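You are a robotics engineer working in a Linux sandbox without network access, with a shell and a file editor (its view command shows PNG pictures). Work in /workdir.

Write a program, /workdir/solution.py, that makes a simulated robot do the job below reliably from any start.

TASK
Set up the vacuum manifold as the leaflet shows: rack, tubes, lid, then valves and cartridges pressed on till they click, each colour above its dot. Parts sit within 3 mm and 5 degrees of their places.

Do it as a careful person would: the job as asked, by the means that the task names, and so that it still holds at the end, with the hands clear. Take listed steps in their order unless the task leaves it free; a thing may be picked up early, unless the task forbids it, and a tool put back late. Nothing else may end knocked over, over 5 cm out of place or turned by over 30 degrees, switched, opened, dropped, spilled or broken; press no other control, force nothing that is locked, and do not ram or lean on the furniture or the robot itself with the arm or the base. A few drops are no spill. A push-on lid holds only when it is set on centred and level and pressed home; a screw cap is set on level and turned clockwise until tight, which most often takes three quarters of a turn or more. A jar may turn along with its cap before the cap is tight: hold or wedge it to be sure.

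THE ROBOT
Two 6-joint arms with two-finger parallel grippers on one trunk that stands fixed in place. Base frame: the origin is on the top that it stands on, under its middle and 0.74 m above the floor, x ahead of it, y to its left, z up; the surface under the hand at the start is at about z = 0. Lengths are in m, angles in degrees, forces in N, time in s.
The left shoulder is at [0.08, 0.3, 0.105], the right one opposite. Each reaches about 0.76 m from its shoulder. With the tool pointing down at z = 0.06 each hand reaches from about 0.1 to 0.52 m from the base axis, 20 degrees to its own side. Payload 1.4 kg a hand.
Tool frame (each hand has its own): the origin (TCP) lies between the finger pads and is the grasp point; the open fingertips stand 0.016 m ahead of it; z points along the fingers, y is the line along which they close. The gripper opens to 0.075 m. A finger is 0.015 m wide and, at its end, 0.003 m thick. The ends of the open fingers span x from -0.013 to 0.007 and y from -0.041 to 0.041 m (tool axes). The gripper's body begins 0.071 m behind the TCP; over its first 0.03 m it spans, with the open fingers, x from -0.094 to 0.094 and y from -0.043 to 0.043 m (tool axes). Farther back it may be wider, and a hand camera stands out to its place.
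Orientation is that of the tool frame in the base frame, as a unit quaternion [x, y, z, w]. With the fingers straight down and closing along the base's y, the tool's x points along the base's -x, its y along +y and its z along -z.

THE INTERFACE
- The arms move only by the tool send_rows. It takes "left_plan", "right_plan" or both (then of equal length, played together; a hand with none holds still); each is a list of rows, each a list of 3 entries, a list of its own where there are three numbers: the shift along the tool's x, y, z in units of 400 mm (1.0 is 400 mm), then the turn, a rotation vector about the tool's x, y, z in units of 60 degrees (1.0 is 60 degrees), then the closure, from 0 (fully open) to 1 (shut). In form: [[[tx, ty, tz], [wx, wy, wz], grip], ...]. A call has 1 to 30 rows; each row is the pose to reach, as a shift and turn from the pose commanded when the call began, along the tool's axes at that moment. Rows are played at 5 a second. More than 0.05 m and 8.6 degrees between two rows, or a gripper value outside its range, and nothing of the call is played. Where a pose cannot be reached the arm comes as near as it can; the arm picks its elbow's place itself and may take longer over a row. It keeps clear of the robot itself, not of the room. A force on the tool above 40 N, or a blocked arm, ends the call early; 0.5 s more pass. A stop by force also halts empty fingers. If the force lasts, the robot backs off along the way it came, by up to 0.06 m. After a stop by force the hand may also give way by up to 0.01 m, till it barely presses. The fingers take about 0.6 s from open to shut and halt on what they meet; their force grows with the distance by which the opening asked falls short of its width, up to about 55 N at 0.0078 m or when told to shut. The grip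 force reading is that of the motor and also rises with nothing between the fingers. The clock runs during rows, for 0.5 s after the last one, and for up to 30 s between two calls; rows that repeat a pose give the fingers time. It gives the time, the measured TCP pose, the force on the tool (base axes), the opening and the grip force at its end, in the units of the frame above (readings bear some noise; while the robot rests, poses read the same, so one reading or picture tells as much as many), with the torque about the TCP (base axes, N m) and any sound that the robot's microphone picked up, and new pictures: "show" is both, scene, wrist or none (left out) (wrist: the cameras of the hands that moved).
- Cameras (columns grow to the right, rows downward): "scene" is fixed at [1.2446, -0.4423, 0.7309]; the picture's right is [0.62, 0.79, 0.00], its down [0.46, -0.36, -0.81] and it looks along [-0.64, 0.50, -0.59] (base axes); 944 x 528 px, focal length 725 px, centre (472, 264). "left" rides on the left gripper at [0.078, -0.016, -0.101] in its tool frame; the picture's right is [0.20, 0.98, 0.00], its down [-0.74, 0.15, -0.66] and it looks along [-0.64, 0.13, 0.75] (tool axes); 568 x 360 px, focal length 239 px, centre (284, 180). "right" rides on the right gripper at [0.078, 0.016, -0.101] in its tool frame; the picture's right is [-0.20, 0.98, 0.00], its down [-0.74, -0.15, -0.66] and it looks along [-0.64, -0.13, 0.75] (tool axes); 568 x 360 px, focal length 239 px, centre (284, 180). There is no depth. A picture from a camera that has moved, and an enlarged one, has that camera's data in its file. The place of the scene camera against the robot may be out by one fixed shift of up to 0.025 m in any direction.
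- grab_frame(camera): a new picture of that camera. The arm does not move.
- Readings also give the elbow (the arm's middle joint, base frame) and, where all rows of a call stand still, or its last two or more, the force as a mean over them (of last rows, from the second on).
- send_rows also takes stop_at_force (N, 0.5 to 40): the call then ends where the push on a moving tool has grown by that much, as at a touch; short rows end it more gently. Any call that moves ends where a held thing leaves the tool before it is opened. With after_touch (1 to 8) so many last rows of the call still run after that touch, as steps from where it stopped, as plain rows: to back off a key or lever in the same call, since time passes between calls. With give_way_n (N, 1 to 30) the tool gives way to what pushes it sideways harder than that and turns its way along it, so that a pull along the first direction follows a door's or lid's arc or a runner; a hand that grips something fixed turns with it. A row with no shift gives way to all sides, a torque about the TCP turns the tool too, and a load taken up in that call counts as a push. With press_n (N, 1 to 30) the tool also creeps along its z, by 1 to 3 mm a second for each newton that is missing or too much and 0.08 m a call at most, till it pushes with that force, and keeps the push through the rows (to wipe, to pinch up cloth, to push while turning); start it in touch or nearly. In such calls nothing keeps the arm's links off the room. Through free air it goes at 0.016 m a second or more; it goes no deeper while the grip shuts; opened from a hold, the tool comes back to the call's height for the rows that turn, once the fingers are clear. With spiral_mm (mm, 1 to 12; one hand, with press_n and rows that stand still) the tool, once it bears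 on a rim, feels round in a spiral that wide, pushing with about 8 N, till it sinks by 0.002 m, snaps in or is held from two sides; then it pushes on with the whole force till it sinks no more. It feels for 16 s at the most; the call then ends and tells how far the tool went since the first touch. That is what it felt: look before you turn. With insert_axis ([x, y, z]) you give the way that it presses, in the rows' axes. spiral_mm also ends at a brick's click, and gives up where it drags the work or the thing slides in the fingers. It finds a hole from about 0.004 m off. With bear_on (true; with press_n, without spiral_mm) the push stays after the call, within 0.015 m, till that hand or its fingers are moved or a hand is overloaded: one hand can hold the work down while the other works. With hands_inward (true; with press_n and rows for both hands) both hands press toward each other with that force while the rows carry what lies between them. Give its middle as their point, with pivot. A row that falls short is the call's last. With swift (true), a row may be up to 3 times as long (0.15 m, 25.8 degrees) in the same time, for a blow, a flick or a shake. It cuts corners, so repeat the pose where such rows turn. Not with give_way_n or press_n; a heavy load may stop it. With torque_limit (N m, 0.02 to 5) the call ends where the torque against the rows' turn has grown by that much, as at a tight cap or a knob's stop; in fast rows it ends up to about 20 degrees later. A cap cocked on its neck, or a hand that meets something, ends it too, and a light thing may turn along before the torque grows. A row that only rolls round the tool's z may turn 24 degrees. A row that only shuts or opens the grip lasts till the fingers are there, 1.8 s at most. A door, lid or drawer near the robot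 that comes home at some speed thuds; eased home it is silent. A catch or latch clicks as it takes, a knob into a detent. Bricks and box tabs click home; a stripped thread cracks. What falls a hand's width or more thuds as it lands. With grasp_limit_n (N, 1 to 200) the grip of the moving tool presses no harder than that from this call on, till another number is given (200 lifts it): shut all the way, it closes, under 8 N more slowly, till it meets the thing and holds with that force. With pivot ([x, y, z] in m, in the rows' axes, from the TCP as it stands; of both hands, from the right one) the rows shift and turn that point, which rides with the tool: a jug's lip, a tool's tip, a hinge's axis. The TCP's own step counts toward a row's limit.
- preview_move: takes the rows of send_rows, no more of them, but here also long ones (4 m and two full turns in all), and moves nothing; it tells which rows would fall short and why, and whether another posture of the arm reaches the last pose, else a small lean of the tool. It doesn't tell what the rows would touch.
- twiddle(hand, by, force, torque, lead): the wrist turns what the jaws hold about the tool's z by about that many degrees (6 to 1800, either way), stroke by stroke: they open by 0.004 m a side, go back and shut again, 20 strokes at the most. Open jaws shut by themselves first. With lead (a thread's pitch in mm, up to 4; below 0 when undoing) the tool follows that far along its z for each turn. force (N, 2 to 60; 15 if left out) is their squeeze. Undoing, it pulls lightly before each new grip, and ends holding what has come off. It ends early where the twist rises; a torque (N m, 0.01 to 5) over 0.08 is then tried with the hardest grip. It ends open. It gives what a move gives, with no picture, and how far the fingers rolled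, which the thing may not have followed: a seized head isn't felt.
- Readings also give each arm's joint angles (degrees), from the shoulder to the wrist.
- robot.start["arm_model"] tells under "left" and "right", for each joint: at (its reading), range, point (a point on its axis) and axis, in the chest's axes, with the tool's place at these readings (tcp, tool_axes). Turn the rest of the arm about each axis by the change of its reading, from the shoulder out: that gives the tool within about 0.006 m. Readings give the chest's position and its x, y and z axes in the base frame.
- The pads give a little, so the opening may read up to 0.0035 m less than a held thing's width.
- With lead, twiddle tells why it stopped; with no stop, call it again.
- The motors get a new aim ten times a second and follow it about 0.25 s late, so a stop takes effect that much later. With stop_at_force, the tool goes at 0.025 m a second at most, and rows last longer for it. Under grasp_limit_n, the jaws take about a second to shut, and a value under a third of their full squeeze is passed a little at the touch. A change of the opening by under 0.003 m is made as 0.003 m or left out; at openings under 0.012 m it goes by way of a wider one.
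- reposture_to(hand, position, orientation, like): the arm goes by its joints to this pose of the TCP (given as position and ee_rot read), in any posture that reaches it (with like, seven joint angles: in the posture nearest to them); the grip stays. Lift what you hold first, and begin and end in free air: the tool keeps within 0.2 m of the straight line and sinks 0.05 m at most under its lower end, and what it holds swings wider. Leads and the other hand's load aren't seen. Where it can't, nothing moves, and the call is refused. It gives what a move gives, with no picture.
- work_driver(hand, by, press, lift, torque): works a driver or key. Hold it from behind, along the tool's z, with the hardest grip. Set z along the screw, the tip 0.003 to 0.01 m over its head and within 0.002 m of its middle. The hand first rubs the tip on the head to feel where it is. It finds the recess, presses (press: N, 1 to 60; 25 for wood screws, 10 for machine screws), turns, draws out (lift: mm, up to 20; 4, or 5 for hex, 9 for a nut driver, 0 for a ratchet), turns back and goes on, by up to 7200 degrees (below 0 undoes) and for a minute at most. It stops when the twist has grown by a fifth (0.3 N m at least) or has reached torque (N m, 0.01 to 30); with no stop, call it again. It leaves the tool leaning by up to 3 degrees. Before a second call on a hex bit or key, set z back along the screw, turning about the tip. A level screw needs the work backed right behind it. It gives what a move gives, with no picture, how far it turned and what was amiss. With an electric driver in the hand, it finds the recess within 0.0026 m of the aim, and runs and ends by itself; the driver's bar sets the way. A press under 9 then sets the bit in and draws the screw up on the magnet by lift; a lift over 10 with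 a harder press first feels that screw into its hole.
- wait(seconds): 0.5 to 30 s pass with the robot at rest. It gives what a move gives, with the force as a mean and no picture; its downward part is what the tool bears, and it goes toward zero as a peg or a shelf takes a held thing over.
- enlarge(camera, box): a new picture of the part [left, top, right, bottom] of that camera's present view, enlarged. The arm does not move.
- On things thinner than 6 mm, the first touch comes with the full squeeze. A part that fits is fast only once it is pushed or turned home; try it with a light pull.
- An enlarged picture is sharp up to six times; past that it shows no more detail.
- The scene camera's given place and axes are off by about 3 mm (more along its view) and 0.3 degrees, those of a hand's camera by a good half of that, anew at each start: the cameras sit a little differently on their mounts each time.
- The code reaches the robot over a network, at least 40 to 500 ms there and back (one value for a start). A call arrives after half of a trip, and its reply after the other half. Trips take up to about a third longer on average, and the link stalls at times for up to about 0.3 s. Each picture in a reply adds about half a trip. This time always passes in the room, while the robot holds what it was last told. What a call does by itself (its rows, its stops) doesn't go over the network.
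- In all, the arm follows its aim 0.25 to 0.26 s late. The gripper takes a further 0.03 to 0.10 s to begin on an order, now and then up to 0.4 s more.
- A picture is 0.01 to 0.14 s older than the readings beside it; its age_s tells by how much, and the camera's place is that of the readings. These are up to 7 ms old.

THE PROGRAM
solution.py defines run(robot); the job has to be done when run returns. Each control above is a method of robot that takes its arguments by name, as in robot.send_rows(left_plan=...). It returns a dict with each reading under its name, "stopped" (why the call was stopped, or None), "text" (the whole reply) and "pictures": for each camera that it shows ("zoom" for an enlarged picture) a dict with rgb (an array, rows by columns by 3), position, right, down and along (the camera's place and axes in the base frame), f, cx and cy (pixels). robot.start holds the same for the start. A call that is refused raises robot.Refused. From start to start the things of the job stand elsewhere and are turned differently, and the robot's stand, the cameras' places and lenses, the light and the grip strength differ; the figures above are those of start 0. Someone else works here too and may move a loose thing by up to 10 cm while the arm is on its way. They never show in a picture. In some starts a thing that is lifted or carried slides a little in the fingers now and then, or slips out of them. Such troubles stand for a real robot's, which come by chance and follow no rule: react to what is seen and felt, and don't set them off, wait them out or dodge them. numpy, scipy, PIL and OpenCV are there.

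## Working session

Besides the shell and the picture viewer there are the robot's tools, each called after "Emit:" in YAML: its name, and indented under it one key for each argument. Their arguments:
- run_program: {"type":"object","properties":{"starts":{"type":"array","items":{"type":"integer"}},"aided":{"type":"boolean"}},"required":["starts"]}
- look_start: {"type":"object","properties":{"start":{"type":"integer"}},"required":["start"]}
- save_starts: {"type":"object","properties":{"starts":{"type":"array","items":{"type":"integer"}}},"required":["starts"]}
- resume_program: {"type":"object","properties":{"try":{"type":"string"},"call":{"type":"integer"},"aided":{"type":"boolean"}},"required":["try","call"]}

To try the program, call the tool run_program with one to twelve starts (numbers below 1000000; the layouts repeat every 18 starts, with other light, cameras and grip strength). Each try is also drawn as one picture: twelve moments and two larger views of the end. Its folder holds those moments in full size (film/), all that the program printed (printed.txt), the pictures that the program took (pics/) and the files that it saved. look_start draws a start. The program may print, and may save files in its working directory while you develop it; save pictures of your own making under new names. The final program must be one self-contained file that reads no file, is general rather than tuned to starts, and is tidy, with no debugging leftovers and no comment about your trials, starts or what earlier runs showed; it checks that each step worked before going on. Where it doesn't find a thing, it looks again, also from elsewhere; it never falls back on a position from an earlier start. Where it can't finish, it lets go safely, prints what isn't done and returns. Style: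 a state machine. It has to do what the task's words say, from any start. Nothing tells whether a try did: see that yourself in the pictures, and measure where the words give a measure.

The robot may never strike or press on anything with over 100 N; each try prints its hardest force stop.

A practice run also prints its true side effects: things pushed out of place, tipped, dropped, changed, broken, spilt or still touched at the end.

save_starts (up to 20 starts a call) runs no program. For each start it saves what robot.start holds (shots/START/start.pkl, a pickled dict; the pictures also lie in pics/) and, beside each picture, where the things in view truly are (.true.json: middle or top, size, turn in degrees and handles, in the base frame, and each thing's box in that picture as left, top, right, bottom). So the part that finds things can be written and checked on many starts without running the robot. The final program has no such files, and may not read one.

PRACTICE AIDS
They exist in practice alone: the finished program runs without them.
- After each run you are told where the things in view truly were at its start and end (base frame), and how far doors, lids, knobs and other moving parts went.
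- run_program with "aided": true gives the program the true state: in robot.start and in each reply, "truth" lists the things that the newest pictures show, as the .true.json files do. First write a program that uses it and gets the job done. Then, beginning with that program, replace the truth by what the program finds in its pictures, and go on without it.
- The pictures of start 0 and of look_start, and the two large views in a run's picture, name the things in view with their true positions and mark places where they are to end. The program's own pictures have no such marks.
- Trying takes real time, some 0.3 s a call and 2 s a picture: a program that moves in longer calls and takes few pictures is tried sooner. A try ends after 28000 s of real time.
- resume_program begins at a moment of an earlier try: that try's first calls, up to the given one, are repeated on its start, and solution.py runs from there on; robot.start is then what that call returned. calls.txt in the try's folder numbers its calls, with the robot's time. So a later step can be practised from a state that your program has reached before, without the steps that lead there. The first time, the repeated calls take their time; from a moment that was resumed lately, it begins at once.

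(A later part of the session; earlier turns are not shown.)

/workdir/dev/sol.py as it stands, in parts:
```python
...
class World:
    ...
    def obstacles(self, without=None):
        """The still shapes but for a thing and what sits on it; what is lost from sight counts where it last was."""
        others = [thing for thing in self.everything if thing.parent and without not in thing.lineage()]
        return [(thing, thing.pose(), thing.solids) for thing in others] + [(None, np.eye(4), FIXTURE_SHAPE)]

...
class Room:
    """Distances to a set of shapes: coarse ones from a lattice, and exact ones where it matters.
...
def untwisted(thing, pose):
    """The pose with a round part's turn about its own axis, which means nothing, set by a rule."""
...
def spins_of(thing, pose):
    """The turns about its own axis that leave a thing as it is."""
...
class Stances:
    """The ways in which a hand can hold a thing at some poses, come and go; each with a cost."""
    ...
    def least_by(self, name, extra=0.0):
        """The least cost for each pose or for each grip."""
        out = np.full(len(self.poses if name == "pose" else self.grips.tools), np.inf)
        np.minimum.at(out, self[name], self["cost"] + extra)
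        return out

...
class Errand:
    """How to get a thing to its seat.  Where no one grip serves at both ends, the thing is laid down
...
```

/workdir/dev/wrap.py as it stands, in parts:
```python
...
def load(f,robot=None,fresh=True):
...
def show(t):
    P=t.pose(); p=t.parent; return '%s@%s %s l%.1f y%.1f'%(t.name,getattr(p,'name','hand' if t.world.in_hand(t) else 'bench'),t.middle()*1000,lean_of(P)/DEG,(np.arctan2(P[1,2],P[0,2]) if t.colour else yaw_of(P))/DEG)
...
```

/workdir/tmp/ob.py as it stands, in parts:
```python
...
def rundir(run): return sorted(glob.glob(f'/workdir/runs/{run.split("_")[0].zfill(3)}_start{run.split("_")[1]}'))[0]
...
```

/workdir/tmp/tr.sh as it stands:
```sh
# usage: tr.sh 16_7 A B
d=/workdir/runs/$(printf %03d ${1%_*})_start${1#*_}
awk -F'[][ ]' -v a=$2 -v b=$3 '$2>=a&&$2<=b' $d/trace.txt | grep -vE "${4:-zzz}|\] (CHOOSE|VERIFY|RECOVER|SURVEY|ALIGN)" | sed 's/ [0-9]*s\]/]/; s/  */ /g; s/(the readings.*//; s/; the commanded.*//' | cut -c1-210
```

```bash
cd /workdir/tmp; for r in 77 79 82 83; do echo == $r; grep "STAGED\|!!" ../runs/022_start$r/trace.txt | cut -c1-150; done; sh tr.sh 22_77 330 470 settle | cut -c1-220 | head -90
```

```text
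== 77
[225 489s] STAGED DROP lid row 16 of 24
[225 489s] !! Setback: the left arm stopped (staged): the held thing left the tool
[278 616s] STAGED DROP blue valve row 11 of 21
[278 616s] !! Setback: the left arm stopped (staged): the held thing left the tool
[366 826s] STAGED DROP red valve row 5 of 16
[366 826s] !! Setback: the right arm stopped (staged): the held thing left the tool
[513 1352s] !! The blue valve can't be put in place.
[514 1362s] !! Not in place: blue valve, blue cartridge, green cartridge, yellow cartridge, red cartridge
== 79
[90 202s] STAGED DROP blue tube row 14 of 20
[90 202s] !! Setback: the right arm stopped (staged): the held thing left the tool
[119 267s] !! Setback: the left arm fell short of a pose
[162 360s] STAGED DROP green tube row 9 of 30
[162 360s] !! Setback: the right arm stopped (staged): the held thing left the tool
[302 660s] STAGED DROP lid row 18 of 24
[302 660s] !! Setback: the left arm stopped (staged): the held thing left the tool
[363 845s] !! The lid can't be found.
[367 870s] !! Not in place: lid, blue valve, green valve, yellow valve, red valve, blue cartridge, green cartridge, yellow cartridge, red cartridge
== 82
[97 226s] STAGED DROP blue tube row 17 of 22
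[97 226s] !! Setback: the left arm stopped (staged): the held thing left the tool
[111 255s] !! Setback: the fingers missed the blue tube
[207 510s] STAGED DROP green tube row 20 of 28
[207 510s] !! Setback: the right arm stopped (staged): the held thing left the tool
[247 610s] !! Setback: the left arm stopped in row 9 (left hand): the held thing left the tool; the commanded pose is now the measured one
[368 892s] STAGED DROP lid row 8 of 23
[368 892s] !! Setback: the right arm stopped (staged): the held thing left the tool
[429 1060s] !! The lid can't be found.
[433 1084s] !! Not in place: lid, blue valve, green valve, yellow valve, red valve, blue cartridge, green cartridge, yellow cartridge, red cartridge
== 83
[254 627s] STAGED DROP lid row 7 of 18
[254 627s] !! Setback: the left arm stopped (staged): the held thing left the tool
[322 810s] STAGED DROP red valve row 4 of 18
[322 810s] !! Setback: the right arm stopped (staged): the held thing left the tool
[408 1055s] STAGED DROP yellow valve row 10 of 18
[408 1055s] !! Setback: the right arm stopped (staged): the held thing left the tool
[596 1614s] STAGED DROP red cartridge row 12 of 28
[596 1614s] !! Setback: the right arm stopped (staged): the held thing left the tool
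[620 1693s] !! Setback: the fingers missed the red cartridge
[700 1908s] STAGED DROP green cartridge row 8 of 19
[700 1908s] !! Setback: the right arm stopped (staged): the held thing left the tool
[921 2742s] !! The red cartridge can't be put in place.
[923 2755s] !! Not in place: red cartridge
[334] CARRY w 14.5 
[339] look 1.1s right hand [-0.4 1.2 0.3] inhand [ 0.1 0. -1.9 -0. 0.4 0. ];
[344] look 1.1s right hand [ 1.2 -1.5 -0.5] inhand [-0.2 0. -0. -0. 0.8 0. ];
[347] SET_ON off [-0.2 -0.1 13.9 -0.1 0.8 0. ] 
[348] PRESS off [-0.6 0.2 8.4 0.3 -1. 0. ] 
[349] send_rows TEXT ['heard: snap'] None
[349] press 25.0 height -0.1
[349] RELEASE off [-0.8 -0.7 -0.1 0.2 -0.1 0. ] 
[355] look 3.8s right hand [-0.2 -0.2 0.2] 
[355] REACH red valve 
[360] look 1.9s right hand [ 0.6 0.4 -0.5] 
[360] GRASP red valve@bench [ 272.4 -107.6 7.8] l89.9 y68.8 right slant 82 at [-11.2 0. 19.6] open 34 cost 1.3 q [ 47. 25. 102. 62. 3. -22.] 
[364] CARRY w 14.7 
[366] STAGED DROP red valve row 5 of 16
[366] !! Setback: the right arm stopped (staged): the held thing left the tool
[366] SEARCH 
[375] look 4.7s right hand [-0.4 0. -0.2] red valve@bench [ 321.8 -110.4 7.8] l90.0 y37.8;
[375] REACH red valve 
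[379] look 2.0s right hand [-0.7 -0.7 -0. ] 
[379] GRASP red valve@bench [ 322.1 -110.2 7.8] l90.0 y38.6 right slant 90 at [-11. 0. 18.] open 34 cost 1.4 q [36. 26. 97. 57. -0. -3.] 
[382] CARRY w 15.0 
[389] look 1.5s right hand [-1.1 0.3 0.1] inhand [-0.2 -0. -1.3 0. -0.1 -0. ];
[394] look 1.5s right hand [-0.2 0.2 0.1] inhand [ 0.3 0. -0.2 -0. 0.2 -0. ];
[395] SET_ON off [-0.1 -0.1 13. -0.5 -0.1 -0. ] 
[396] PRESS off [ 0.5 -0.3 7.9 -0.2 -1.2 -0. ] 
[397] send_rows TEXT ['heard: snap'] None
[397] press 25.0 height 0.0
[397] RELEASE off [-0.9 -0.4 0. 0. -0.1 0. ] 
[403] look 3.2s right hand [-0.3 0.1 -0.2] 
[403] REACH blue valve 
[403] INSPECT 
[408] look 2.0s right hand [0.3 0.8 0.7] 
[408] REACH blue valve 
[408] INSPECT 
[413] look 2.1s right hand [-0. -0. 0.] 
[413] REACH blue valve 
[413] INSPECT 
[419] look 2.1s right hand [0.5 0.4 1.2] 
[419] REACH blue valve 
[419] INSPECT 
[424] look 2.9s right hand [ 0. -0.1 -0. ] 
[424] REACH blue valve 
[424] INSPECT 
[429] look 2.0s right hand [-0.8 0.8 1. ] 
[429] REACH blue valve 
[429] INSPECT 
[435] look 2.0s right hand [-0. -0. 0.] 
[435] REACH blue valve 
[435] INSPECT 
[440] look 1.9s right hand [ 0.7 -0.6 -0.3] 
[440] REACH blue valve 
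[440] INSPECT 
[444] look 2.0s right hand [ 0. -0. -0.] 
[444] REACH blue valve 
[444] INSPECT 
[448] look 1.7s right hand [ 0.4 -0.5 0.4] 
[448] REACH blue valve 
[448] INSPECT 
[452] look 1.9s right hand [ 0. -0.1 -0. ] 
[452] REACH blue valve 
[452] INSPECT 
[457] look 1.7s right hand [-0.4 0.9 0.7] 
[457] REACH blue valve 
[457] INSPECT 
[463] look 1.8s right hand [-0. -0. 0.] 
[463] REACH blue valve 
[463] INSPECT 
[469] look 1.9s right hand [ 0.5 -0.6 -1.2] 
[469] REACH blue valve 
[469] INSPECT 
```

```bash
cd /workdir/tmp; sh tr.sh 22_77 255 330 settle | cut -c1-220 | head -40; python3 ob.py -v 22_77:413,419; cat ../src/60_plan.py
```

```text
[255] look 1.0s right hand [ 0. 0.2 -0.8] inhand [-0.1 0. 0.1 -0. 0.1 -0. ];
[257] INSERT off [-0.1 -0. 31.1 -0.1 0.3 -0. ] 
[259] RELEASE off [ 0.5 -0.6 1.5 -0. 0.2 -0. ] 
[265] look 3.4s right hand [0.4 0.9 0.3] 
[265] REACH blue valve 
[272] look 2.8s left hand [-1.1 -0.6 -0.6] 
[272] GRASP blue valve@bench [171.7 124.9 14.5] l0.2 y-144.8 left slant 54 at [-10.1 0. 24.8] open 34 cost 4.8 q [-91. -23. 154. 37. -53. -75.] 
[276] CARRY w 14.7 
[278] STAGED DROP blue valve row 11 of 21
[278] !! Setback: the left arm stopped (staged): the held thing left the tool
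[278] SEARCH 
[286] look 4.4s left hand [-0.4 -0.4 -0.4] blue valve@bench [240.6 173.8 14.5] l179.9 y81.2;
[286] REACH blue valve 
[286] INSPECT 
[290] look 1.9s left hand [-0. -0. 0.] 
[290] REACH blue valve 
[290] INSPECT 
[295] look 2.8s left hand [-0.3 0.7 1.3] 
[295] REACH green valve 
[300] look 2.8s right hand [-0.6 -0.3 -0.1] 
[300] GRASP green valve@bench [ 216.4 -109.4 14.5] l0.2 y-79.8 right slant 54 at [-10.1 0. 24.8] open 34 cost 1.3 q [ 78. -13. 149. 28. 52. 70.] 
[305] CARRY w 14.5 
[311] look 1.1s right hand [-1.5 0.6 -1.1] inhand [ 0.1 0. -0.7 -0. -0.6 0. ];
[317] look 1.1s right hand [-0.4 0.3 -0.4] inhand [ 0.1 0. 0. -0. -0.6 0. ];
[317] SET_ON off [ 0. 0.1 14. 0.3 -0.7 0. ] 
[318] PRESS off [ 0.2 1.8 7.6 0. -0.8 0. ] 
[319] send_rows TEXT ['heard: snap'] None
[319] press 25.0 height -0.1
[319] RELEASE off [ 0.6 1.3 -0.1 -0. 0.1 0. ] 
[325] look 3.9s right hand [ 0.5 -1.8 0.4] 
[325] REACH yellow valve 
[328] look 4.0s right hand [-1. 1.3 -0.1] 
[328] GRASP yellow valve@bench [431.2 -49.9 14.2] l0.4 y-156.7 right slant 54 at [-10.1 -0. 24.8] open 34 cost 0.7 q [ 31. 13. 131. -18. -7. -5.] 
 cand blue valve 1.19 [241. 173.  14.] 179; 1.19 [241. 173.  14.] 179; 1.05 [241. 173.  15.] 177; 0.77 [240. 169.   8.] 91;
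found ['blue valve'] sure {'tank': 174, 'lid': 123, 'red valve': 33}
22_77 413 2.7s ['blue valve@bench [240.7 173.3  14.4] l179.3 y68.5']
 cand blue valve 1.09 [241. 174.  14.] 179; 1.09 [241. 173.  14.] 179; 0.91 [239. 169.  15.] 0; 0.76 [244. 180.   8.] 73;
found ['blue valve'] sure {'tank': 174, 'lid': 123, 'red valve': 33}
22_77 419 2.7s ['blue valve@bench [240.7 173.2  14.3] l179.2 y67.1']


# ---------------------------------------------------------------------------------------------
# Free space and paths
# ---------------------------------------------------------------------------------------------

def probe(solids, spacings_mm, margin_mm=None):
    """Points on solids, each with the distance that it has to keep; by default that grows from the fingertip."""
    points = np.vstack([skin_points([solid], spacing * MM) for solid, spacing in zip(solids, spacings_mm)])
    margins = np.full(len(points), margin_mm * MM) if margin_mm else 0.8 * MM + 0.035 * norm(points - 18 * MM * UP)
    return points.astype(np.float32), margins.astype(np.float32)


FINGER_PROBES = {side: probe(solids, (5, 11, 14)) for side, solids in FINGER_SHAPES.items()}
HAND_PROBES = {hand: probe(solids, (17, 19, 11)) for hand, solids in HAND_SHAPES.items()}
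CAMERA_PROBE = probe(CAMERA_SHAPE, (12,), 5)
LINK_PROBES = {k: probe(LINK_SHAPES[k], itertools.repeat(32), 10) for k in (2, 3)}
GRAZE = -2 * MM
ROOMY = 16 * MM


def joint_margin(joints):
    """Distance to the nearest end of a joint's range, or to a stretched elbow; negative out of reach."""
    to_ends = np.minimum(joints - JOINT_LOW, JOINT_HIGH - joints).min(-1)
    return np.nan_to_num(np.minimum(to_ends, 0.4 * (joints[..., 2] - STRETCHED)), nan=-1.0)


class Room:
    """Distances to a set of shapes: coarse ones from a lattice, and exact ones where it matters.
    With some leeway, the tapering ends of the fingers may brush against the shapes."""

    CELL, FAR = 10 * MM, 50 * MM
    LOW, HIGH = np.array([-0.35, -0.8, -0.05]), np.array([1.1, 0.8, 0.75])

    def __init__(self, world, shapes, leeway=0.0):
        self.world, self.leeway = world, leeway
        self.shapes = shapes + [world.arm_shapes(hand)[0] for hand in SIDES]
        axes = [np.arange(low, high, self.CELL) for low, high in zip(self.LOW, self.HIGH)]
        self.field = np.tile(np.minimum(axes[2], self.FAR).astype(np.float32), (len(axes[0]), len(axes[1]), 1))
        for _, pose, solids in self.shapes:
            for solid in (solid for solid in solids if solid.hard):
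                corners = carry(pose, solid.corners)
                ends = zip(corners.min(0) - self.FAR, corners.max(0) + self.FAR)
                window = tuple(slice(*np.searchsorted(axis, end)) for axis, end in zip(axes, ends))
                points = np.stack(grid(*[axis[part] for axis, part in zip(axes, window)]), -1)
                block = self.field[window]
                np.minimum(block, solid.distance(carry(inverse(pose), points)).reshape(block.shape), out=block)

    def least_gap(self, probes, enough):
        """For each pose of the probes, each given as (poses, points, margins): the least room to spare."""
        least, slack = np.full(len(probes[0][0]), enough), 0.87 * self.CELL
        for poses, points, margins in probes:
            alive = np.flatnonzero(least > 3 * GRAZE)
            for part in np.array_split(alive, len(alive) * len(points) // 200000 + 1):
                placed = carry(poses[part].astype(np.float32), points)
                cells = (placed / self.CELL + np.float32(0.5 - self.LOW / self.CELL)).astype(np.int32)
                cells = np.ravel_multi_index(np.moveaxis(cells, -1, 0), self.field.shape, "clip")
                gaps = self.field.flat[cells] - margins
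                bound = least[part] = np.minimum(least[part], gaps.min(1) + slack)
                row, column = np.nonzero((gaps - slack < bound[:, None]) & (bound[:, None] > 3 * GRAZE))
                if len(row):
                    exact = distances(self.shapes, placed[row, column], enough + margins.max())
                    np.minimum.at(least, part[row], exact - margins[column])
        return least

    def clearance(self, hand, joints, opening, enough, held=None):
        """The room that an arm has to spare at each of some postures; exact up to `enough`."""
        links = self.world.arms[hand].links(joints)
        tool = links[-1] @ self.world.hands[hand].local
        probes = [(tool @ self.world.cameras[hand].local, *CAMERA_PROBE), (tool, *HAND_PROBES[hand])]
        for side, (points, margins) in FINGER_PROBES.items():
            brushing = np.minimum(self.leeway, np.abs(points[:, 1]) / 2)
            probes.append((tool @ shift(y=side * opening / 2), points, margins - brushing))
        probes += [(links[k], *points) for k, points in LINK_PROBES.items()]
        if held:
            probes.append((tool @ held.local, held.skin, 0.03 * norm(carry(held.local, held.skin))))
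        gaps, folded = self.least_gap(probes, enough), joints[:, 2] + joints[:, 3] > np.pi
        for poses, points, _ in probes[:2]:
            on_upper_arm = carry(inverse(links[1][folded]) @ poses[folded], thinned(points, 40))
            gaps[folded] = np.minimum(gaps[folded], LINK_SHAPES[1][0].distance(on_upper_arm).min(1) - 8 * MM)
        return gaps


def travel(first, second):
    """About how far an arm's parts move between postures."""
    return norm((second - first) * (0.5, 0.5, 0.4, 0.25, 0.2, 0.12))


def find_path(world, hand, goal):
    """Postures that lead from the present one to a goal, straight in the joints; None if there are none."""
    held, opening = world.held_by(hand), world.openings[hand]
    room = Room(world, world.obstacles(held) + world.arm_shapes(other(hand)))
    ends = np.array([world.arms[hand].joints(), goal])
    at_ends = room.clearance(hand, ends, opening, ROOMY, held)

    def free(joints):
        needed = (at_ends + 0.1 * travel(ends, joints[:, None])).min(1)
        return room.clearance(hand, joints, opening, ROOMY, held) > np.minimum(needed, ROOMY) - 1.5 * MM

    def passable(first, second):
        return free(np.linspace(first, second, int(travel(first, second) / (8 * MM)) + 2)).all()

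    if passable(*ends):
        return [goal]
    tools = world.tool_at(hand, ends)
    back, up = grid((0, 0.05, 0.12), (0.02, 0.06, 0.12, 0.2))
    offsets = up[:, None, None] * UP - back[:, None, None] * unit((tools[:, :3, 3] - SHOULDER[hand]) * (1, 1, 0))
    raised = world.joints_for(hand, shift(*np.moveaxis(offsets, -1, 0)) @ tools).reshape(-1, 6)
    drawn = ends[0] + RANDOM.integers(3, size=(90, 1)) / 2 * (ends[1] - ends[0])
    detours = RANDOM.normal((0, -20, 0, -5, 0, 0), (15, 15, 20, 25, 20, 20), drawn.shape) * DEG
    vias = np.vstack([raised, drawn + detours * RANDOM.uniform(0.2, 1.3, (90, 1))])
    vias = vias[joint_margin(vias) > 3 * DEG]
    nodes = np.vstack([ends, vias[free(vias)]])
    lengths, checked = travel(nodes[:, None], nodes) + 0.08, set()
    while len(checked) < 400:
        before = dijkstra(lengths, indices=1, return_predecessors=True)[1]
        if before[0] < 0:
            break
        route = [0]
        while route[-1] != 1:
            route.append(before[route[-1]])
        for leg in itertools.pairwise(route):
            if leg not in checked and not passable(*nodes[list(leg)]):
                lengths[leg] = lengths[leg[::-1]] = np.inf
            checked.add(leg)
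        if np.isfinite(lengths[route[:-1], route[1:]]).all():
            return list(nodes[route[1:]])
    return None


# ---------------------------------------------------------------------------------------------
# Grasps
# ---------------------------------------------------------------------------------------------

STIFFNESS = np.array([80.0, 80.0, 80.0, 10.0, 10.0, 10.0])
PUSH_FITS = ("valve", "cartridge")
FULL_PUSH = 26.0
ENTRY = {"rack": 126 * MM, "tube": 120 * MM, "lid": 42 * MM, "valve": 22 * MM, "cartridge": 22 * MM}
LIFT = 52 * MM
STAND_OFF = 45 * MM
REGRASP_COST = 2.0

Grips = collections.namedtuple("Grips", "tools widths costs")
Stance = collections.namedtuple("Stance", "hand pose tool width opening way lift cost stroke")


def risk(clearance):
    return 2 * np.exp(-np.maximum(clearance, 2 * GRAZE) / (1.5 * MM))


def untwisted(thing, pose):
    """The pose with a round part's turn about its own axis, which means nothing, set by a rule."""
    if not thing.colour:
        return pose
    heading, lean = np.arctan2(pose[1, 2], pose[0, 2]), lean_of(pose)
    spin = -heading * np.sign(np.cos(lean)) if np.sin(lean) < 0.5 else 0.0
    return flat(*pose[:3, 3], heading) @ turn(1, lean) @ turn(2, spin)


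def spins_of(thing, pose):
    """The turns about its own axis that leave a thing as it is."""
    if not thing.colour:
        return np.array([0.0, np.pi])[:2 if thing.kind == "rack" else 1]
    if np.sin(lean_of(pose)) < 0.5:
        return np.arange(0, 360, 10) * DEG
    return np.add.outer((0, 180), (0, -6, 6, -11, 11, -17, 17, -25, 25)).ravel() * DEG


def tipped_over(thing):
    return thing.kind in TIPPED_OVER and lean_of(thing.pose()) > 25 * DEG


def grip_spots(thing):
    """Where a thing can be held: frames with z outward and y across it, and for each a width and a cost.
    What has tipped over can also be held by the edge of a plate."""
    spots = {  # heading, place along the heading, height, width, cost
        "rack": [(0, 0, 84, 12, 0), (0, 0, 91, 12, 0), (90, 0, 84, 16, 0.2), (90, 0, 91, 16, 0.2),
                 (0, -78, 57.5, 36, 6)],
        "lid": [(heading, x, 46.5, 28, cost)
                for heading in (0, 180) for x, cost in ((0, 0), (-20, 0.4), (-40, 0.8), (-72, 6))],
        "tube": [(0, 0, 93, 16, 0), (0, 0, 84, 16, 0), (0, 0, 55, 16, 0.5)],
        "valve": [(0, 0, 20, 16, 0), (0, 0, 24, 16, 0.2), (0, 0, 1.2, 4.4, 2)],
        "cartridge": [(0, 0, 26, 15.5, 0), (0, 0, 42, 15.5, 0.1), (0, 0, 56, 15.5, 0.3), (0, 0, 1.2, 4.4, 1)],
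    }[thing.kind]
    spots = [(np.eye(4), *spot) for spot in spots]
    plates = {  # level, side, how far out from the middle, thickness
        "rack": [(2, 1, 29, 4), (57.5, 1, 12, 5)], "lid": [(30.8, 1, 41, 10.5), (30.8, -1, 41, 10.5)]}
    for level, side, out, thickness in plates[thing.kind] if tipped_over(thing) else []:
        spots += [(shift(z=level * MM) @ turn(0, side * 90 * DEG), heading, x, out, thickness, 1 - x / 50)
                  for heading in (0, 180) for x in (0, -44)]
    frames, heading, along, height, widths, costs = (np.array(column) for column in zip(*spots))
    return frames @ turn(2, heading * DEG) @ shift(along * MM, 0, height * MM), widths * MM, costs


def grips_on(world, hand, thing):
    """Poses of the tool in a thing's frame at which the pads, and nothing else, touch it."""
    slants = (0, 20, 35, 42, 48, 54, 60, 67, 75, 82, 90)
    if thing.colour:
        slants += (105, 120, 135, 160, 180, -20, -40, -60, -90, -120)
    frames, widths, costs = grip_spots(thing)
    spot, slant, depth = grid(np.arange(len(frames)), slants, (5, 11, 13))
    tools = frames[spot] @ turn(1, np.pi - slant * DEG) @ shift(2 * MM, 0, -depth * MM)
    width, cost, aloft = widths[spot], costs[spot], shift(z=1.0)
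    shape, placed = [(thing, aloft, thing.solids)], aloft @ tools
    fits = distances(shape, carry(placed @ shift(y=width / 2 + 2 * MM), FINGER_PROBES[1][0])).min(1) > 1.2 * MM
    fits &= distances(shape, carry(placed, HAND_PROBES[hand][0])).min(1) > 6 * MM
    fits &= distances(shape, carry(placed @ world.cameras[hand].local, CAMERA_PROBE[0])).min(1) > 8 * MM
    return Grips(tools[fits], width[fits], (cost + np.interp(depth, (5, 11, 13), (0, 0.2, 0.6)))[fits])


class Stances:
    """The ways in which a hand can hold a thing at some poses, come and go; each with a cost."""

    def __init__(self, room, hand, poses, spins, grips, lifts, spare, push=0.0, gaps_mm=(9, 5.5, 3)):
        self.room, self.hand, self.poses, self.grips, self.spare = room, hand, poses, grips, spare
        pose, grip, spin = grid(np.arange(len(poses)), np.arange(len(grips.tools)), spins)
        tool = poses[pose] @ turn(2, spin) @ grips.tools[grip]
        joints, lift = room.world.joints_for(hand, tool), np.broadcast_to(lifts, len(poses))[pose]
        margin = np.minimum(joint_margin(joints), joint_margin(room.world.joints_for(hand, shift(z=lift) @ tool)))
        awkwardness = np.exp(-margin / (10 * DEG)) + 2 * tool[:, 2, 1] ** 2 + 0.1 * norm(joints[:, 4:]) ** 2
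        cost = grips.costs[grip] / 2 + awkwardness
        if push:
            give = force_torques(joint_twists(hand, joints), tool[:, :3, 3], -push * UP) / STIFFNESS
            margin, cost = np.minimum(margin, joint_margin(joints + give) + spare), cost + 2 * np.abs(give[:, 4])
        self.columns = dict(pose=pose, grip=grip, spin=spin, tool=tool, joints=joints, lift=lift, cost=cost,
                            width=grips.widths[grip], stroke=np.zeros((len(cost), 3)))
        self.keep((margin > spare) & (tool[:, 2, 2] < 0.1))
        self.keep(self.gap_at(np.zeros(3), self["width"] + 4 * MM, 0.0) > GRAZE)
        self.keep(self.gap_at(self["lift"][:, None] / 2 * UP, self["width"] + 8 * MM, 0.0) > GRAZE)
        self.choose_openings(np.array(gaps_mm) * MM)
        self.choose_ways()

    def __getitem__(self, name):
        return self.columns[name]

    def keep(self, rows):
        self.columns = {name: column[rows] for name, column in self.columns.items()}

    def gap_at(self, offset, opening, enough, rows=slice(None)):
        """The room to spare with the tools shifted; very little where that is out of reach."""
        joints = self.room.world.joints_for(self.hand, shift(*offset.T) @ self["tool"][rows])
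        gaps, reached = np.full(len(joints), -1.0), joint_margin(joints) > self.spare / 2
        gaps[reached] = self.room.clearance(self.hand, joints[reached], opening[reached], enough)
        return gaps

    def choose_openings(self, gaps):
        risks = np.array([risk(self.gap_at(4 * MM * UP, self["width"] + 2 * gap, 4 * MM)) + risk(gap) for gap in gaps])
        self.columns.update(opening=self["width"] + 2 * gaps[risks.argmin(0)], cost=self["cost"] + risks.min(0))

    def choose_ways(self):
        """The open hand comes and goes from above or, where that is tight, more along its fingers."""
        way, least = np.zeros((len(self["cost"]), 3)), np.full(len(self["cost"]), -1.0)
        for share in (0.0, 0.5, 0.9):
            rows = np.flatnonzero(least < 2.9 * MM)
            offset = STAND_OFF * unit((1 - share) * UP - share * self["tool"][rows, :3, 2])
            opening = self["opening"][rows]
            gaps = np.min([self.gap_at(part * offset, opening, 3 * MM, rows) for part in (0.3, 0.65, 1)], 0)
            better = gaps > least[rows]
            way[rows[better]], least[rows[better]] = offset[better], gaps[better]
        self.columns.update(way=way, cost=self["cost"] + risk(least) - risk(3 * MM))
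        self.keep(least > GRAZE)

    def add_strokes(self, room, strokes, costs):
        """Before it goes, the hand makes a stroke along each pose's x, through a room that lacks what it pushes.
        The fingers may go on brushing against something, but not run into it."""
        self.room = room
        self.columns.update(stroke=(strokes[:, None] * self.poses[:, :3, 0])[self["pose"]],
                            cost=self["cost"] + costs[self["pose"]])
        self.keep(np.argsort(self["cost"])[:1500])
        offsets = [part * self["stroke"] for part in np.linspace(0, 1, 12)]
        offsets += [self["stroke"] + part * self["way"] for part in (0.5, 1)]
        gaps = np.array([self.gap_at(offset, self["opening"], 4 * MM) for offset in offsets])
        gaps = gaps.min(0) - np.clip(gaps[0], 2 * GRAZE, 0)
        self["cost"][:] += risk(gaps)
        self.keep(gaps > GRAZE)

    def least_by(self, name, extra=0.0):
        """The least cost for each pose or for each grip."""
        out = np.full(len(self.poses if name == "pose" else self.grips.tools), np.inf)
        np.minimum.at(out, self[name], self["cost"] + extra)
        return out

    def best(self, extra=0.0):
        """The cheapest stance, in a list that is empty if there is none."""
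        costs, names = self["cost"] + extra, ("tool", "width", "opening", "way", "lift", "stroke")
        return [Stance(self.hand, self.poses[self["pose"][k]] @ turn(2, self["spin"][k]), cost=costs[k],
                       **{name: self[name][k] for name in names})
                for k in np.argsort(costs)[:1] if np.isfinite(costs[k])]


def cheapest(stances):
    return min(stances, key=lambda stance: stance.cost, default=None)


class Errand:
    """How to get a thing to its seat.  Where no one grip serves at both ends, the thing is laid down
    on the bench between, and taken anew by either hand."""

    SPARE = 6 * DEG

    def __init__(self, world, thing):
        self.world, self.thing, self.tipped_over = world, thing, tipped_over(thing)
        self.grips = {hand: grips_on(world, hand, thing) for hand in SIDES}
        self.seating = {hand: self.at_seat(hand, self.grips[hand], self.SPARE).least_by("grip") for hand in SIDES}

    def at_seat(self, hand, grips, spare):
        """Stances at the seat.  What goes down into the tank may be let go a little above it, and the fingers
        need room to follow a push fit a little beyond it."""
        thing = self.thing
        holder, seat = seat_on(self.world, thing)
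        seat = untwisted(thing, holder.pose() @ seat)
        beyond = 3.3 * spare / self.SPARE * (thing.kind in PUSH_FITS)
        drops = np.array([0, 6, 12, 20, 30, 42] if thing.kind in ("rack", "tube") else [-beyond]) * MM
        room = Room(self.world, self.world.obstacles(thing) + [(thing, seat, thing.solids)])
        stances = Stances(room, hand, shift(z=drops) @ seat, spins_of(thing, seat), grips, ENTRY[thing.kind] - drops,
                          spare, FULL_PUSH * (thing.kind in PUSH_FITS))
        view_from_below = np.maximum(stances["tool"][:, 2, 2] + 0.5, 0) * (thing.kind in PUSH_FITS)
        stances["cost"][:] += 50 * (drops - drops[0])[stances["pose"]] + 1.2 * view_from_below
        return stances

    def resting_poses(self, room):
        """Free places on the bench.  The lid may also lie across the tank, where a hand can take it from low down."""
        thing, count = self.thing, 3000
        poses = flat(*RANDOM.uniform((0.1, -0.28), (0.6, 0.36), (count, 2)).T, 0.0,
                     RANDOM.uniform(-np.pi, np.pi, count))
        poses = poses @ turn(1, STEADY_LEANS[thing.kind][1] if thing.colour else 0.0)
        if self.tipped_over:
            poses[::3] = poses[::3] @ turn(0, TIPPED_OVER[thing.kind])
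        poses[:, 2, 3] -= carry(poses, thing.corners)[..., 2].min(1)
        outline = carry(poses, thing.corners)
        standing = room.field[:, :, np.searchsorted(np.arange(room.LOW[2], 1, room.CELL), 0.005):][..., :12] < 6 * MM
        open_bench = ndimage.distance_transform_edt(~standing.any(2), room.CELL)
        spots = carry(poses, thinned(thing.skin, 80))[..., :2]
        free = open_bench[tuple(np.moveaxis(np.rint((spots - room.LOW[:2]) / room.CELL).astype(int), -1, 0))].min(1)
        around, from_edge, most = (45 * MM, 80 * MM, 150) if thing.colour else (22 * MM, 20 * MM, 400)
        poses = poses[(free > around) & (outline[..., 1].min(1) > WORK_AREA[0, 1] + from_edge)][:most]
        if thing.kind == "lid" and self.world.tank.known:
            x, way, yaw = grid((-0.03, 0.0, 0.03), (-1, 1), np.arange(70, 111, 10) * DEG)
            poses = np.concatenate([poses, self.world.tank.pose() @ flat(x, 0.0, TANK_RIM - LID_SEAT, way * yaw)])
        return poses

    def rests(self):
        """Resting poses, the cost from each of them to the seat, and that from each grip by way of them."""
        room = Room(self.world, self.world.obstacles(self.thing))
        poses = self.resting_poses(room)
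        stances = {hand: self.at_rest(room, hand, poses, self.grips[hand], self.SPARE) for hand in SIDES}
        fall_risk = 12 * poses[:, 2, 3] + 5 * np.maximum(WORK_AREA[0, 1] + 0.2 - poses[:, 1, 3], 0)
        onward = self.seating
        for _ in range(3):
            values = np.min([s.least_by("pose", onward[hand][s["grip"]]) for hand, s in stances.items()], 0)
            values += REGRASP_COST + fall_risk
            onward = {hand: np.minimum(self.seating[hand], s.least_by("grip", values[s["pose"]]))
                      for hand, s in stances.items()}
        return poses, values, onward

    def at_rest(self, room, hand, poses, grips, spare):
        spins = (0.0,) if self.thing.kind == "lid" else (0.0, np.pi)
        return Stances(room, hand, poses, spins, grips, LIFT / 2, spare, gaps_mm=(9,))

    def pick_up(self, aversion, leeway):
        """The stance for taking the thing where it is, or None.  `aversion` gives an extra cost for stances;
        with `leeway`, the fingers may brush against what is around, and close a little off centre."""
        thing, pose = self.thing, untwisted(self.thing, self.thing.pose())
        room, lowest = Room(self.world, self.world.obstacles(), leeway), carry(pose, thing.skin)[:, 2].min()
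        lift = max(TANK_RIM + 12 * MM - lowest, LIFT / 2) if over_tank(self.world.tank, thing.middle()) else LIFT
        poses = pose @ shift(y=np.array([0, -1.4, 1.4] if leeway else [0]) * MM)
        stances = [Stances(room, hand, poses, spins_of(thing, pose), self.grips[hand], lift, self.SPARE)
                   for hand in SIDES]

        def best(onward):
            return cheapest(stance for s in stances
                            for stance in s.best(onward[s.hand][s["grip"]] + 0.5 * (s["pose"] > 0) + aversion(s)))

        direct = best(self.seating)
        return direct if direct and direct.cost < REGRASP_COST + 1.2 else best(self.rests[2])

    def push_out(self, aversion, leeway):
        """The stance for pushing the thing, with the fingers nearly shut, to where it is easy to take; or None."""
        thing, world, pose = self.thing, self.world, untwisted(self.thing, self.thing.pose())
        room, around = Room(world, world.obstacles(), leeway), Room(world, world.obstacles(thing))
        skin, strokes = carry(pose, thing.skin), np.arange(0, 0.25, 0.01)
        lines = flat(*thing.middle()[:2], skin[:, 2].min(), yaw_of(world.stand.pose()) + np.arange(0, 360, 15) * DEG)
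        ends = lines[:, None] @ shift(strokes) @ inverse(lines)[:, None] @ pose
        gaps = distances(around.shapes, carry(ends, thing.skin) + 3 * MM * UP).min(-1)
        free = np.logical_and.accumulate((gaps > min(gaps[0, 0], 0) + GRAZE) & in_work_area(ends[..., :3, 3]), 1)
        stances = [self.at_rest(around, hand, ends[free], self.grips[hand], self.SPARE) for hand in SIDES]
        costs = np.full(free.shape, np.inf)
        costs[free] = np.min([s.least_by("pose", self.rests[2][s.hand][s["grip"]]) for s in stances], 0)
        costs = np.maximum(costs[:, 2:], costs[:, :-2]) + 8 * strokes[2:] + REGRASP_COST
        seen = carry(inverse(lines), skin)
        rears = np.where(np.abs(seen[..., 1]) < 8 * MM, seen[..., 0], 0).min(1)
        line, back, side, up = grid(np.flatnonzero(np.isfinite(costs).any(1)), (0.011, 0.022),
                                    np.linspace(-0.007, 0.007, 5), (0.004, 0.011))
        starts = lines[line] @ shift(rears[line] - back, side, up)
        slant, roll = grid(np.array([-20, 0, 25, 45]) * DEG, np.array([0, -11, 11, -25, 25]) * DEG)
        forks = Grips(turn(1, np.pi - slant) @ turn(0, roll) @ shift(2 * MM, 0, -18 * MM), 0 * slant, 0 * slant)
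        spins, lengths, found = np.arange(0, 360, 30) * DEG, strokes[2:][costs.argmin(1)][line] + back - 5 * MM, []
        for hand, gap_mm in itertools.product(SIDES, (3, 0.5)[:1 + (leeway > 0)]):
            stances = Stances(room, hand, starts, spins, forks, LIFT, self.SPARE, gaps_mm=(gap_mm,))
            stances.add_strokes(around, lengths, costs.min(1)[line] + 80 * (np.abs(side) + up))
            found += stances.best(aversion(stances))
        return cheapest(found)

    def first_move(self, misses, failures, inspections):
        """The stance for taking the thing or, if that is risky, for pushing it out.  It is unlike the stances that
        missed, varies the more after each failure, and may be the tighter the more often the thing was inspected."""
        def aversion(stances):
            missed = [self.world.joints_for(miss.hand, miss.tool) for miss in misses if miss.hand == stances.hand]
            alike = sum(np.exp(-(travel(joints, stances["joints"]) / 0.15) ** 2) for joints in missed)
            return 2.5 * np.nan_to_num(alike) + min(0.3 * failures, 1) * RANDOM.random(len(stances["cost"]))

        leeway = min(inspections + 1, 6) // 2 * 1.5 * MM
        stance = self.pick_up(aversion, leeway)
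        if not stance or stance.cost + len(misses) > 7:
            push = self.push_out(aversion, leeway)
            stance = push if push and (not stance or push.cost < stance.cost + len(misses)) else stance
        return stance if stance and stance.cost < 9 + 7 * inspections else None

    def put_down(self, hand, seat_open=True):
        """With the thing in a hand: the next stance or None, and whether that is at the seat."""
        thing, world = self.thing, self.world
        grip = Grips(inverse(thing.local)[None], np.array([world.openings[hand] + 1.5 * MM]), np.zeros(1))
        direct = cheapest(self.at_seat(hand, grip, self.SPARE / 2).best()) if seat_open else None
        if direct and direct.cost < REGRASP_COST + 1.2:
            return direct, True
        poses, values, _ = self.rests
        rise, rest = grid(np.array([0, 3, 8]) * MM, np.arange(len(poses)))
        room = Room(world, world.obstacles(thing))
        stances = self.at_rest(room, hand, shift(z=rise) @ poses[rest], grip, self.SPARE / 2)
        aside = cheapest(stances.best((np.minimum(values, 50)[rest] + 300 * rise)[stances["pose"]]))
        return (direct, True) if direct and (not aside or direct.cost < aside.cost + 1) else (aside, False)
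```

View /workdir/tmp/m.png

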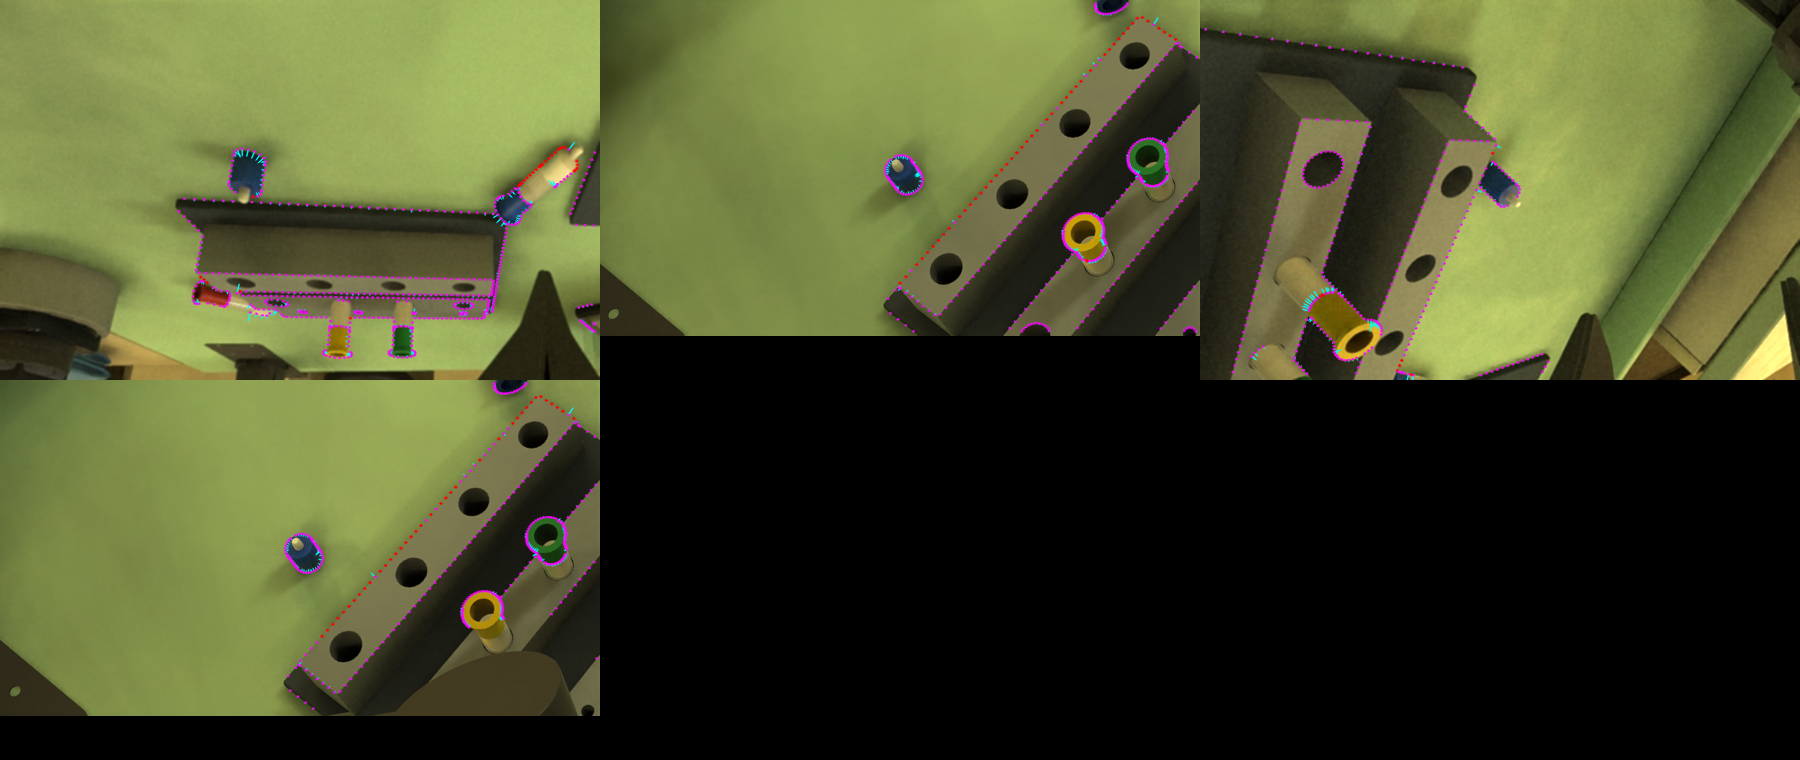

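```bash
cd /workdir/tmp; cat ps2.py; cat > fm.py <<'E'
from ob import *
run,n=sys.argv[1].split(':')
job,nm=W.load(f'{rundir(run)}/snap/s{n}.pkl'); w=job.world
th=job.thing if len(sys.argv)<3 else [t for t in w.everything if t.name==sys.argv[2]][0]
print(nm,W.show(th))
e=Errand(w,th)
pose=untwisted(th,th.pose()); room=Room(w,w.obstacles(),0.003)
poses,values,onward=e.rests
print('rests',len(poses),np.isfinite(values).sum(),np.sort(values)[:5])
for h in SIDES:
    g=e.grips[h]; sl=np.arctan2(-g.tools[:,2,0],-g.tools[:,2,2])/DEG
    s=Stances(room,h,pose[None],spins_of(th,pose),g,LIFT,e.SPARE)
    c=s.least_by('grip')
    print(h,len(s['cost']))
    for k in range(len(sl)):
        if np.isfinite(c[k]) or '-a' in sys.argv: print('  slant %.0f'%sl[k],g.tools[k,:3,3]*1000,'pick %.1f seat %.1f onward %.1f'%(c[k],e.seating[h][k],onward[h][k]))
E
python3 fm.py 22_77:413
```

```text
from ob import *
import resource
for a in sys.argv[1:]:
    run,n=a.split(':'); job=W.load(f'{rundir(run)}/snap/s{n}.pkl')[0]; w=job.world; th=job.thing
    e=Errand(w,th); e.rests; S=inverse(w.stand.pose()); print(a,W.show(th),carry(S,th.middle())*1000)
    for lw in (0,1.5,3):
        t=time.time(); s=e.push_out(lambda s:0,lw*MM)
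        print('  ',lw,s and (s.hand,'%.1f'%s.cost,'tip',carry(S@s.tool,.018*UP)*1000,'z',(S@s.tool)[:3,2]*10,'stroke',S[:3,:3]@s.stroke*1000,round(s.opening*1000)),'%.0fs'%(time.time()-t),resource.getrusage(0).ru_maxrss//1000,flush=True)
choose blue valve@bench [240.7 173.3  14.4] l179.3 y68.7
rests 150 146 [3.3 3.3 3.3 3.3 3.3]
left 123
  slant 160 [-1.9  0.   9. ] pick 0.5 seat inf onward inf
  slant 160 [-2.6  0.   7.1] pick 0.7 seat inf onward inf
  slant -180 [2. 0. 9.] pick 0.3 seat inf onward inf
  slant -180 [2. 0. 7.] pick 0.5 seat inf onward inf
  slant -180 [ 2.  0. 11.] pick 0.8 seat inf onward inf
  slant -180 [  2.    0.  -11.8] pick 1.6 seat inf onward inf
right 4
  slant 160 [-1.9  0.   9. ] pick 0.9 seat inf onward inf
  slant 160 [-2.6  0.   7.1] pick 1.0 seat inf onward inf
```

```bash
cd /workdir/tmp; cat tip.py; grep -n "def valve_shape" -A12 ../src/20_shapes.py; grep -n "FINGER_SHAPES" -B1 -A8 ../src/20_shapes.py | head -40; grep -n "^TIP\|^LENGTH" ../src/*.py; python3 fm.py 22_77:413 "blue valve" -a | head -70
```

```text
from dry import *
import resource
kind=sys.argv[1]; rnd=np.random.default_rng(int(sys.argv[2]))
for run in sys.argv[3:]:
    if ':' in run: job=W.load(f'{rundir(run.split(":")[0])}/snap/s{run.split(":")[1]}.pkl')[0]; w=job.world; th=getattr(w,kind)
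    else:
        job=first(run); w=job.world; th=getattr(w,kind)
        if kind=='lid':
            for t in job.order()[:5]: hd,st=seat_on(w,t); t.put(hd.pose()@st,GRIPPED,hd)
        while True:
            u=rnd.random(); x,y,_=th.middle()*(1-u)+u*w.tank.middle()+rnd.normal(0,.05,3)
            P=flat(x,y,0.,rnd.uniform(0,7))@turn(0,TIPPED_OVER[kind])@shift(*-th.centre); P[2,3]-=carry(P,th.corners)[:,2].min()
            if distances(w.still_shapes([th]),carry(P,th.skin)).min()<-.001: P[2,3]+=.008
            if distances(w.still_shapes([th]),carry(P,th.skin)).min()>-.001: break
        th.put(P,GRIPPED)
    t=time.time(); s=W.show(th); print(run,s,errand(w,th,rnd),'%.0fs'%(time.time()-t),resource.getrusage(0).ru_maxrss//1000,flush=True)
197:def valve_shape(colour):
198-    return [post(0, 0, 8, 29, 8, colour), post(0, 0, 0, 8, 2.2, "white", traced=False)]
199-
200-
201-def cartridge_shape(colour):
202-    return [post(0, 0, 51.5, 72.5, 7.8, colour), post(0, 0, 72.5, 74, 10.7, colour),
203-            post(0, 0, 30, 51.5, 7.7, "milky"), post(0, 0, 12, 30, 7.7, "white"),
204-            post(0, 0, 0, 12, 2.2, "white", traced=False)]
205-
206-
207-SHAPES = {"stand": stand_shape, "leaflet": leaflet_shape, "board": board_shape, "tank": tank_shape,
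208-          "rack": rack_shape, "lid": lid_shape, "tube": tube_shape, "valve": valve_shape,
209-          "cartridge": cartridge_shape}
226-
227:FINGER_SHAPES = {side: finger_shape(side) for side in (-1, 1)}
228-HAND_SHAPES = {hand: hand_shape(-side) for hand, side in SIDES.items()}
229-CAMERA_SHAPE = [Box(12, 12, (-24, -1), "hand", traced=False)]
230-LINK_SHAPES = [
231-    [post(0, 0, -105, 0, 45, "unknown", traced=False), Rod((20, -50, 0), (20, 50, 0), 42, "unknown", traced=False)],
232-    [post(0, 0, 0, 264, 42, "unknown", traced=False)],
233-    [Rod((0, -50, 0), (0, 50, 0), 42, "unknown", traced=False),
234-     Rod((-60, 0, 10), (-60, 0, 245), 38, "unknown", traced=False),
235-     Rod((0, 0, 0), (-60, 0, 40), 38, "unknown", traced=False),
../src/20_shapes.py:139:TIP = 8 * MM
../src/20_shapes.py:140:LENGTH = {"tube": 100 * MM, "valve": 29 * MM, "cartridge": 74 * MM}
../src/50_find.py:18:TIPPED_OVER = {"rack": 108 * DEG, "lid": 153 * DEG}
choose blue valve@bench [240.7 173.3  14.4] l179.3 y68.7
rests 150 146 [3.3 3.3 3.3 3.3 3.3]
left 123
  slant 0 [-2.  0. 25.] pick inf seat inf onward inf
  slant 0 [-2.  0. 31.] pick inf seat inf onward inf
  slant 0 [-2.  0. 33.] pick inf seat inf onward inf
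  slant 20 [-3.6  0.  24. ] pick inf seat inf onward inf
  slant 20 [-5.6  0.  29.7] pick inf seat inf onward inf
  slant 20 [-6.3  0.  31.5] pick inf seat inf onward inf
  slant 35 [-4.5  0.  22.9] pick inf seat inf onward inf
  slant 35 [-7.9  0.  27.9] pick inf seat inf onward inf
  slant 35 [-9.1  0.  29.5] pick inf seat inf onward inf
  slant 42 [-4.8  0.  22.4] pick inf seat inf onward inf
  slant 42 [-8.8  0.  26.8] pick inf seat inf onward inf
  slant 42 [-10.2   0.   28.3] pick inf seat inf onward inf
  slant 48 [-5.1  0.  21.9] pick inf seat inf onward inf
  slant 48 [-9.5  0.  25.9] pick inf seat inf onward inf
  slant 48 [-11.    0.   27.2] pick inf seat inf onward inf
  slant 54 [-5.2  0.  21.3] pick inf seat inf onward inf
  slant 54 [-10.1   0.   24.8] pick inf seat inf onward 4.2
  slant 54 [-11.7   0.   26. ] pick inf seat inf onward 4.1
  slant 60 [-5.3  0.  20.8] pick inf seat inf onward inf
  slant 60 [-10.5   0.   23.8] pick inf seat inf onward 4.1
  slant 60 [-12.3   0.   24.8] pick inf seat inf onward 4.0
  slant 67 [-5.4  0.  20.1] pick inf seat inf onward inf
  slant 67 [-10.9   0.   22.5] pick inf seat 0.7 onward 0.7
  slant 67 [-12.7   0.   23.2] pick inf seat 0.8 onward 0.8
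  slant 75 [-5.3  0.  19.4] pick inf seat 0.8 onward 0.8
  slant 75 [-11.1   0.   20.9] pick inf seat 0.7 onward 0.7
  slant 75 [-13.1   0.   21.4] pick inf seat 0.9 onward 0.9
  slant 82 [-5.2  0.  18.7] pick inf seat 0.7 onward 0.7
  slant 82 [-11.2   0.   19.6] pick inf seat 0.8 onward 0.8
  slant 82 [-13.2   0.   19.8] pick inf seat 1.0 onward 1.0
  slant 90 [-5.  0. 18.] pick inf seat 1.1 onward 1.1
  slant 90 [-11.   0.  18.] pick inf seat 1.1 onward 1.1
  slant 90 [-13.   0.  18.] pick inf seat 1.2 onward 1.2
  slant 105 [-4.3  0.  16.8] pick inf seat inf onward inf
  slant 105 [-10.1   0.   15.2] pick inf seat inf onward 3.8
  slant 105 [-12.    0.   14.7] pick inf seat inf onward 3.8
  slant 120 [-3.3  0.  15.8] pick inf seat inf onward inf
  slant 120 [-8.5  0.  12.8] pick inf seat inf onward 4.0
  slant 120 [-10.3   0.   11.8] pick inf seat inf onward 3.9
  slant 135 [-2.1  0.  15.1] pick inf seat inf onward inf
  slant 135 [-6.4  0.  10.8] pick inf seat inf onward 4.1
  slant 135 [-7.8  0.   9.4] pick inf seat inf onward 4.0
  slant 160 [ 0.2  0.  14.6] pick inf seat inf onward inf
  slant 160 [-1.9  0.   9. ] pick 0.5 seat inf onward inf
  slant 160 [-2.6  0.   7.1] pick 0.7 seat inf onward inf
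  slant -180 [ 2.  0. 15.] pick inf seat inf onward inf
  slant -180 [2. 0. 9.] pick 0.3 seat inf onward inf
  slant -180 [2. 0. 7.] pick 0.5 seat inf onward inf
  slant -20 [-0.2  0.  25.4] pick inf seat inf onward inf
  slant -20 [ 1.9  0.  31. ] pick inf seat inf onward inf
  slant -20 [ 2.6  0.  32.9] pick inf seat inf onward inf
  slant -40 [ 1.7  0.  25.1] pick inf seat inf onward inf
  slant -40 [ 5.5  0.  29.7] pick inf seat inf onward 4.5
  slant -40 [ 6.8  0.  31.2] pick inf seat inf onward 4.5
  slant -60 [ 3.3  0.  24.2] pick inf seat inf onward inf
  slant -60 [ 8.5  0.  27.2] pick inf seat inf onward 4.4
  slant -60 [10.3  0.  28.2] pick inf seat inf onward 4.3
  slant -90 [ 5.  0. 22.] pick inf seat inf onward inf
  slant -90 [11.  0. 22.] pick inf seat inf onward 3.9
  slant -90 [13.  0. 22.] pick inf seat inf onward 4.1
  slant -120 [ 5.3  0.  19.2] pick inf seat inf onward inf
  slant -120 [10.5  0.  16.2] pick inf seat inf onward 4.1
  slant -120 [12.3  0.  15.2] pick inf seat inf onward 4.0
  slant 0 [-2.  0. 29.] pick inf seat inf onward inf
  slant 0 [-2.  0. 35.] pick inf seat inf onward inf
  slant 0 [-2.  0. 37.] pick inf seat inf onward inf
  slant 20 [-3.6  0.  28. ] pick inf seat inf onward inf
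```

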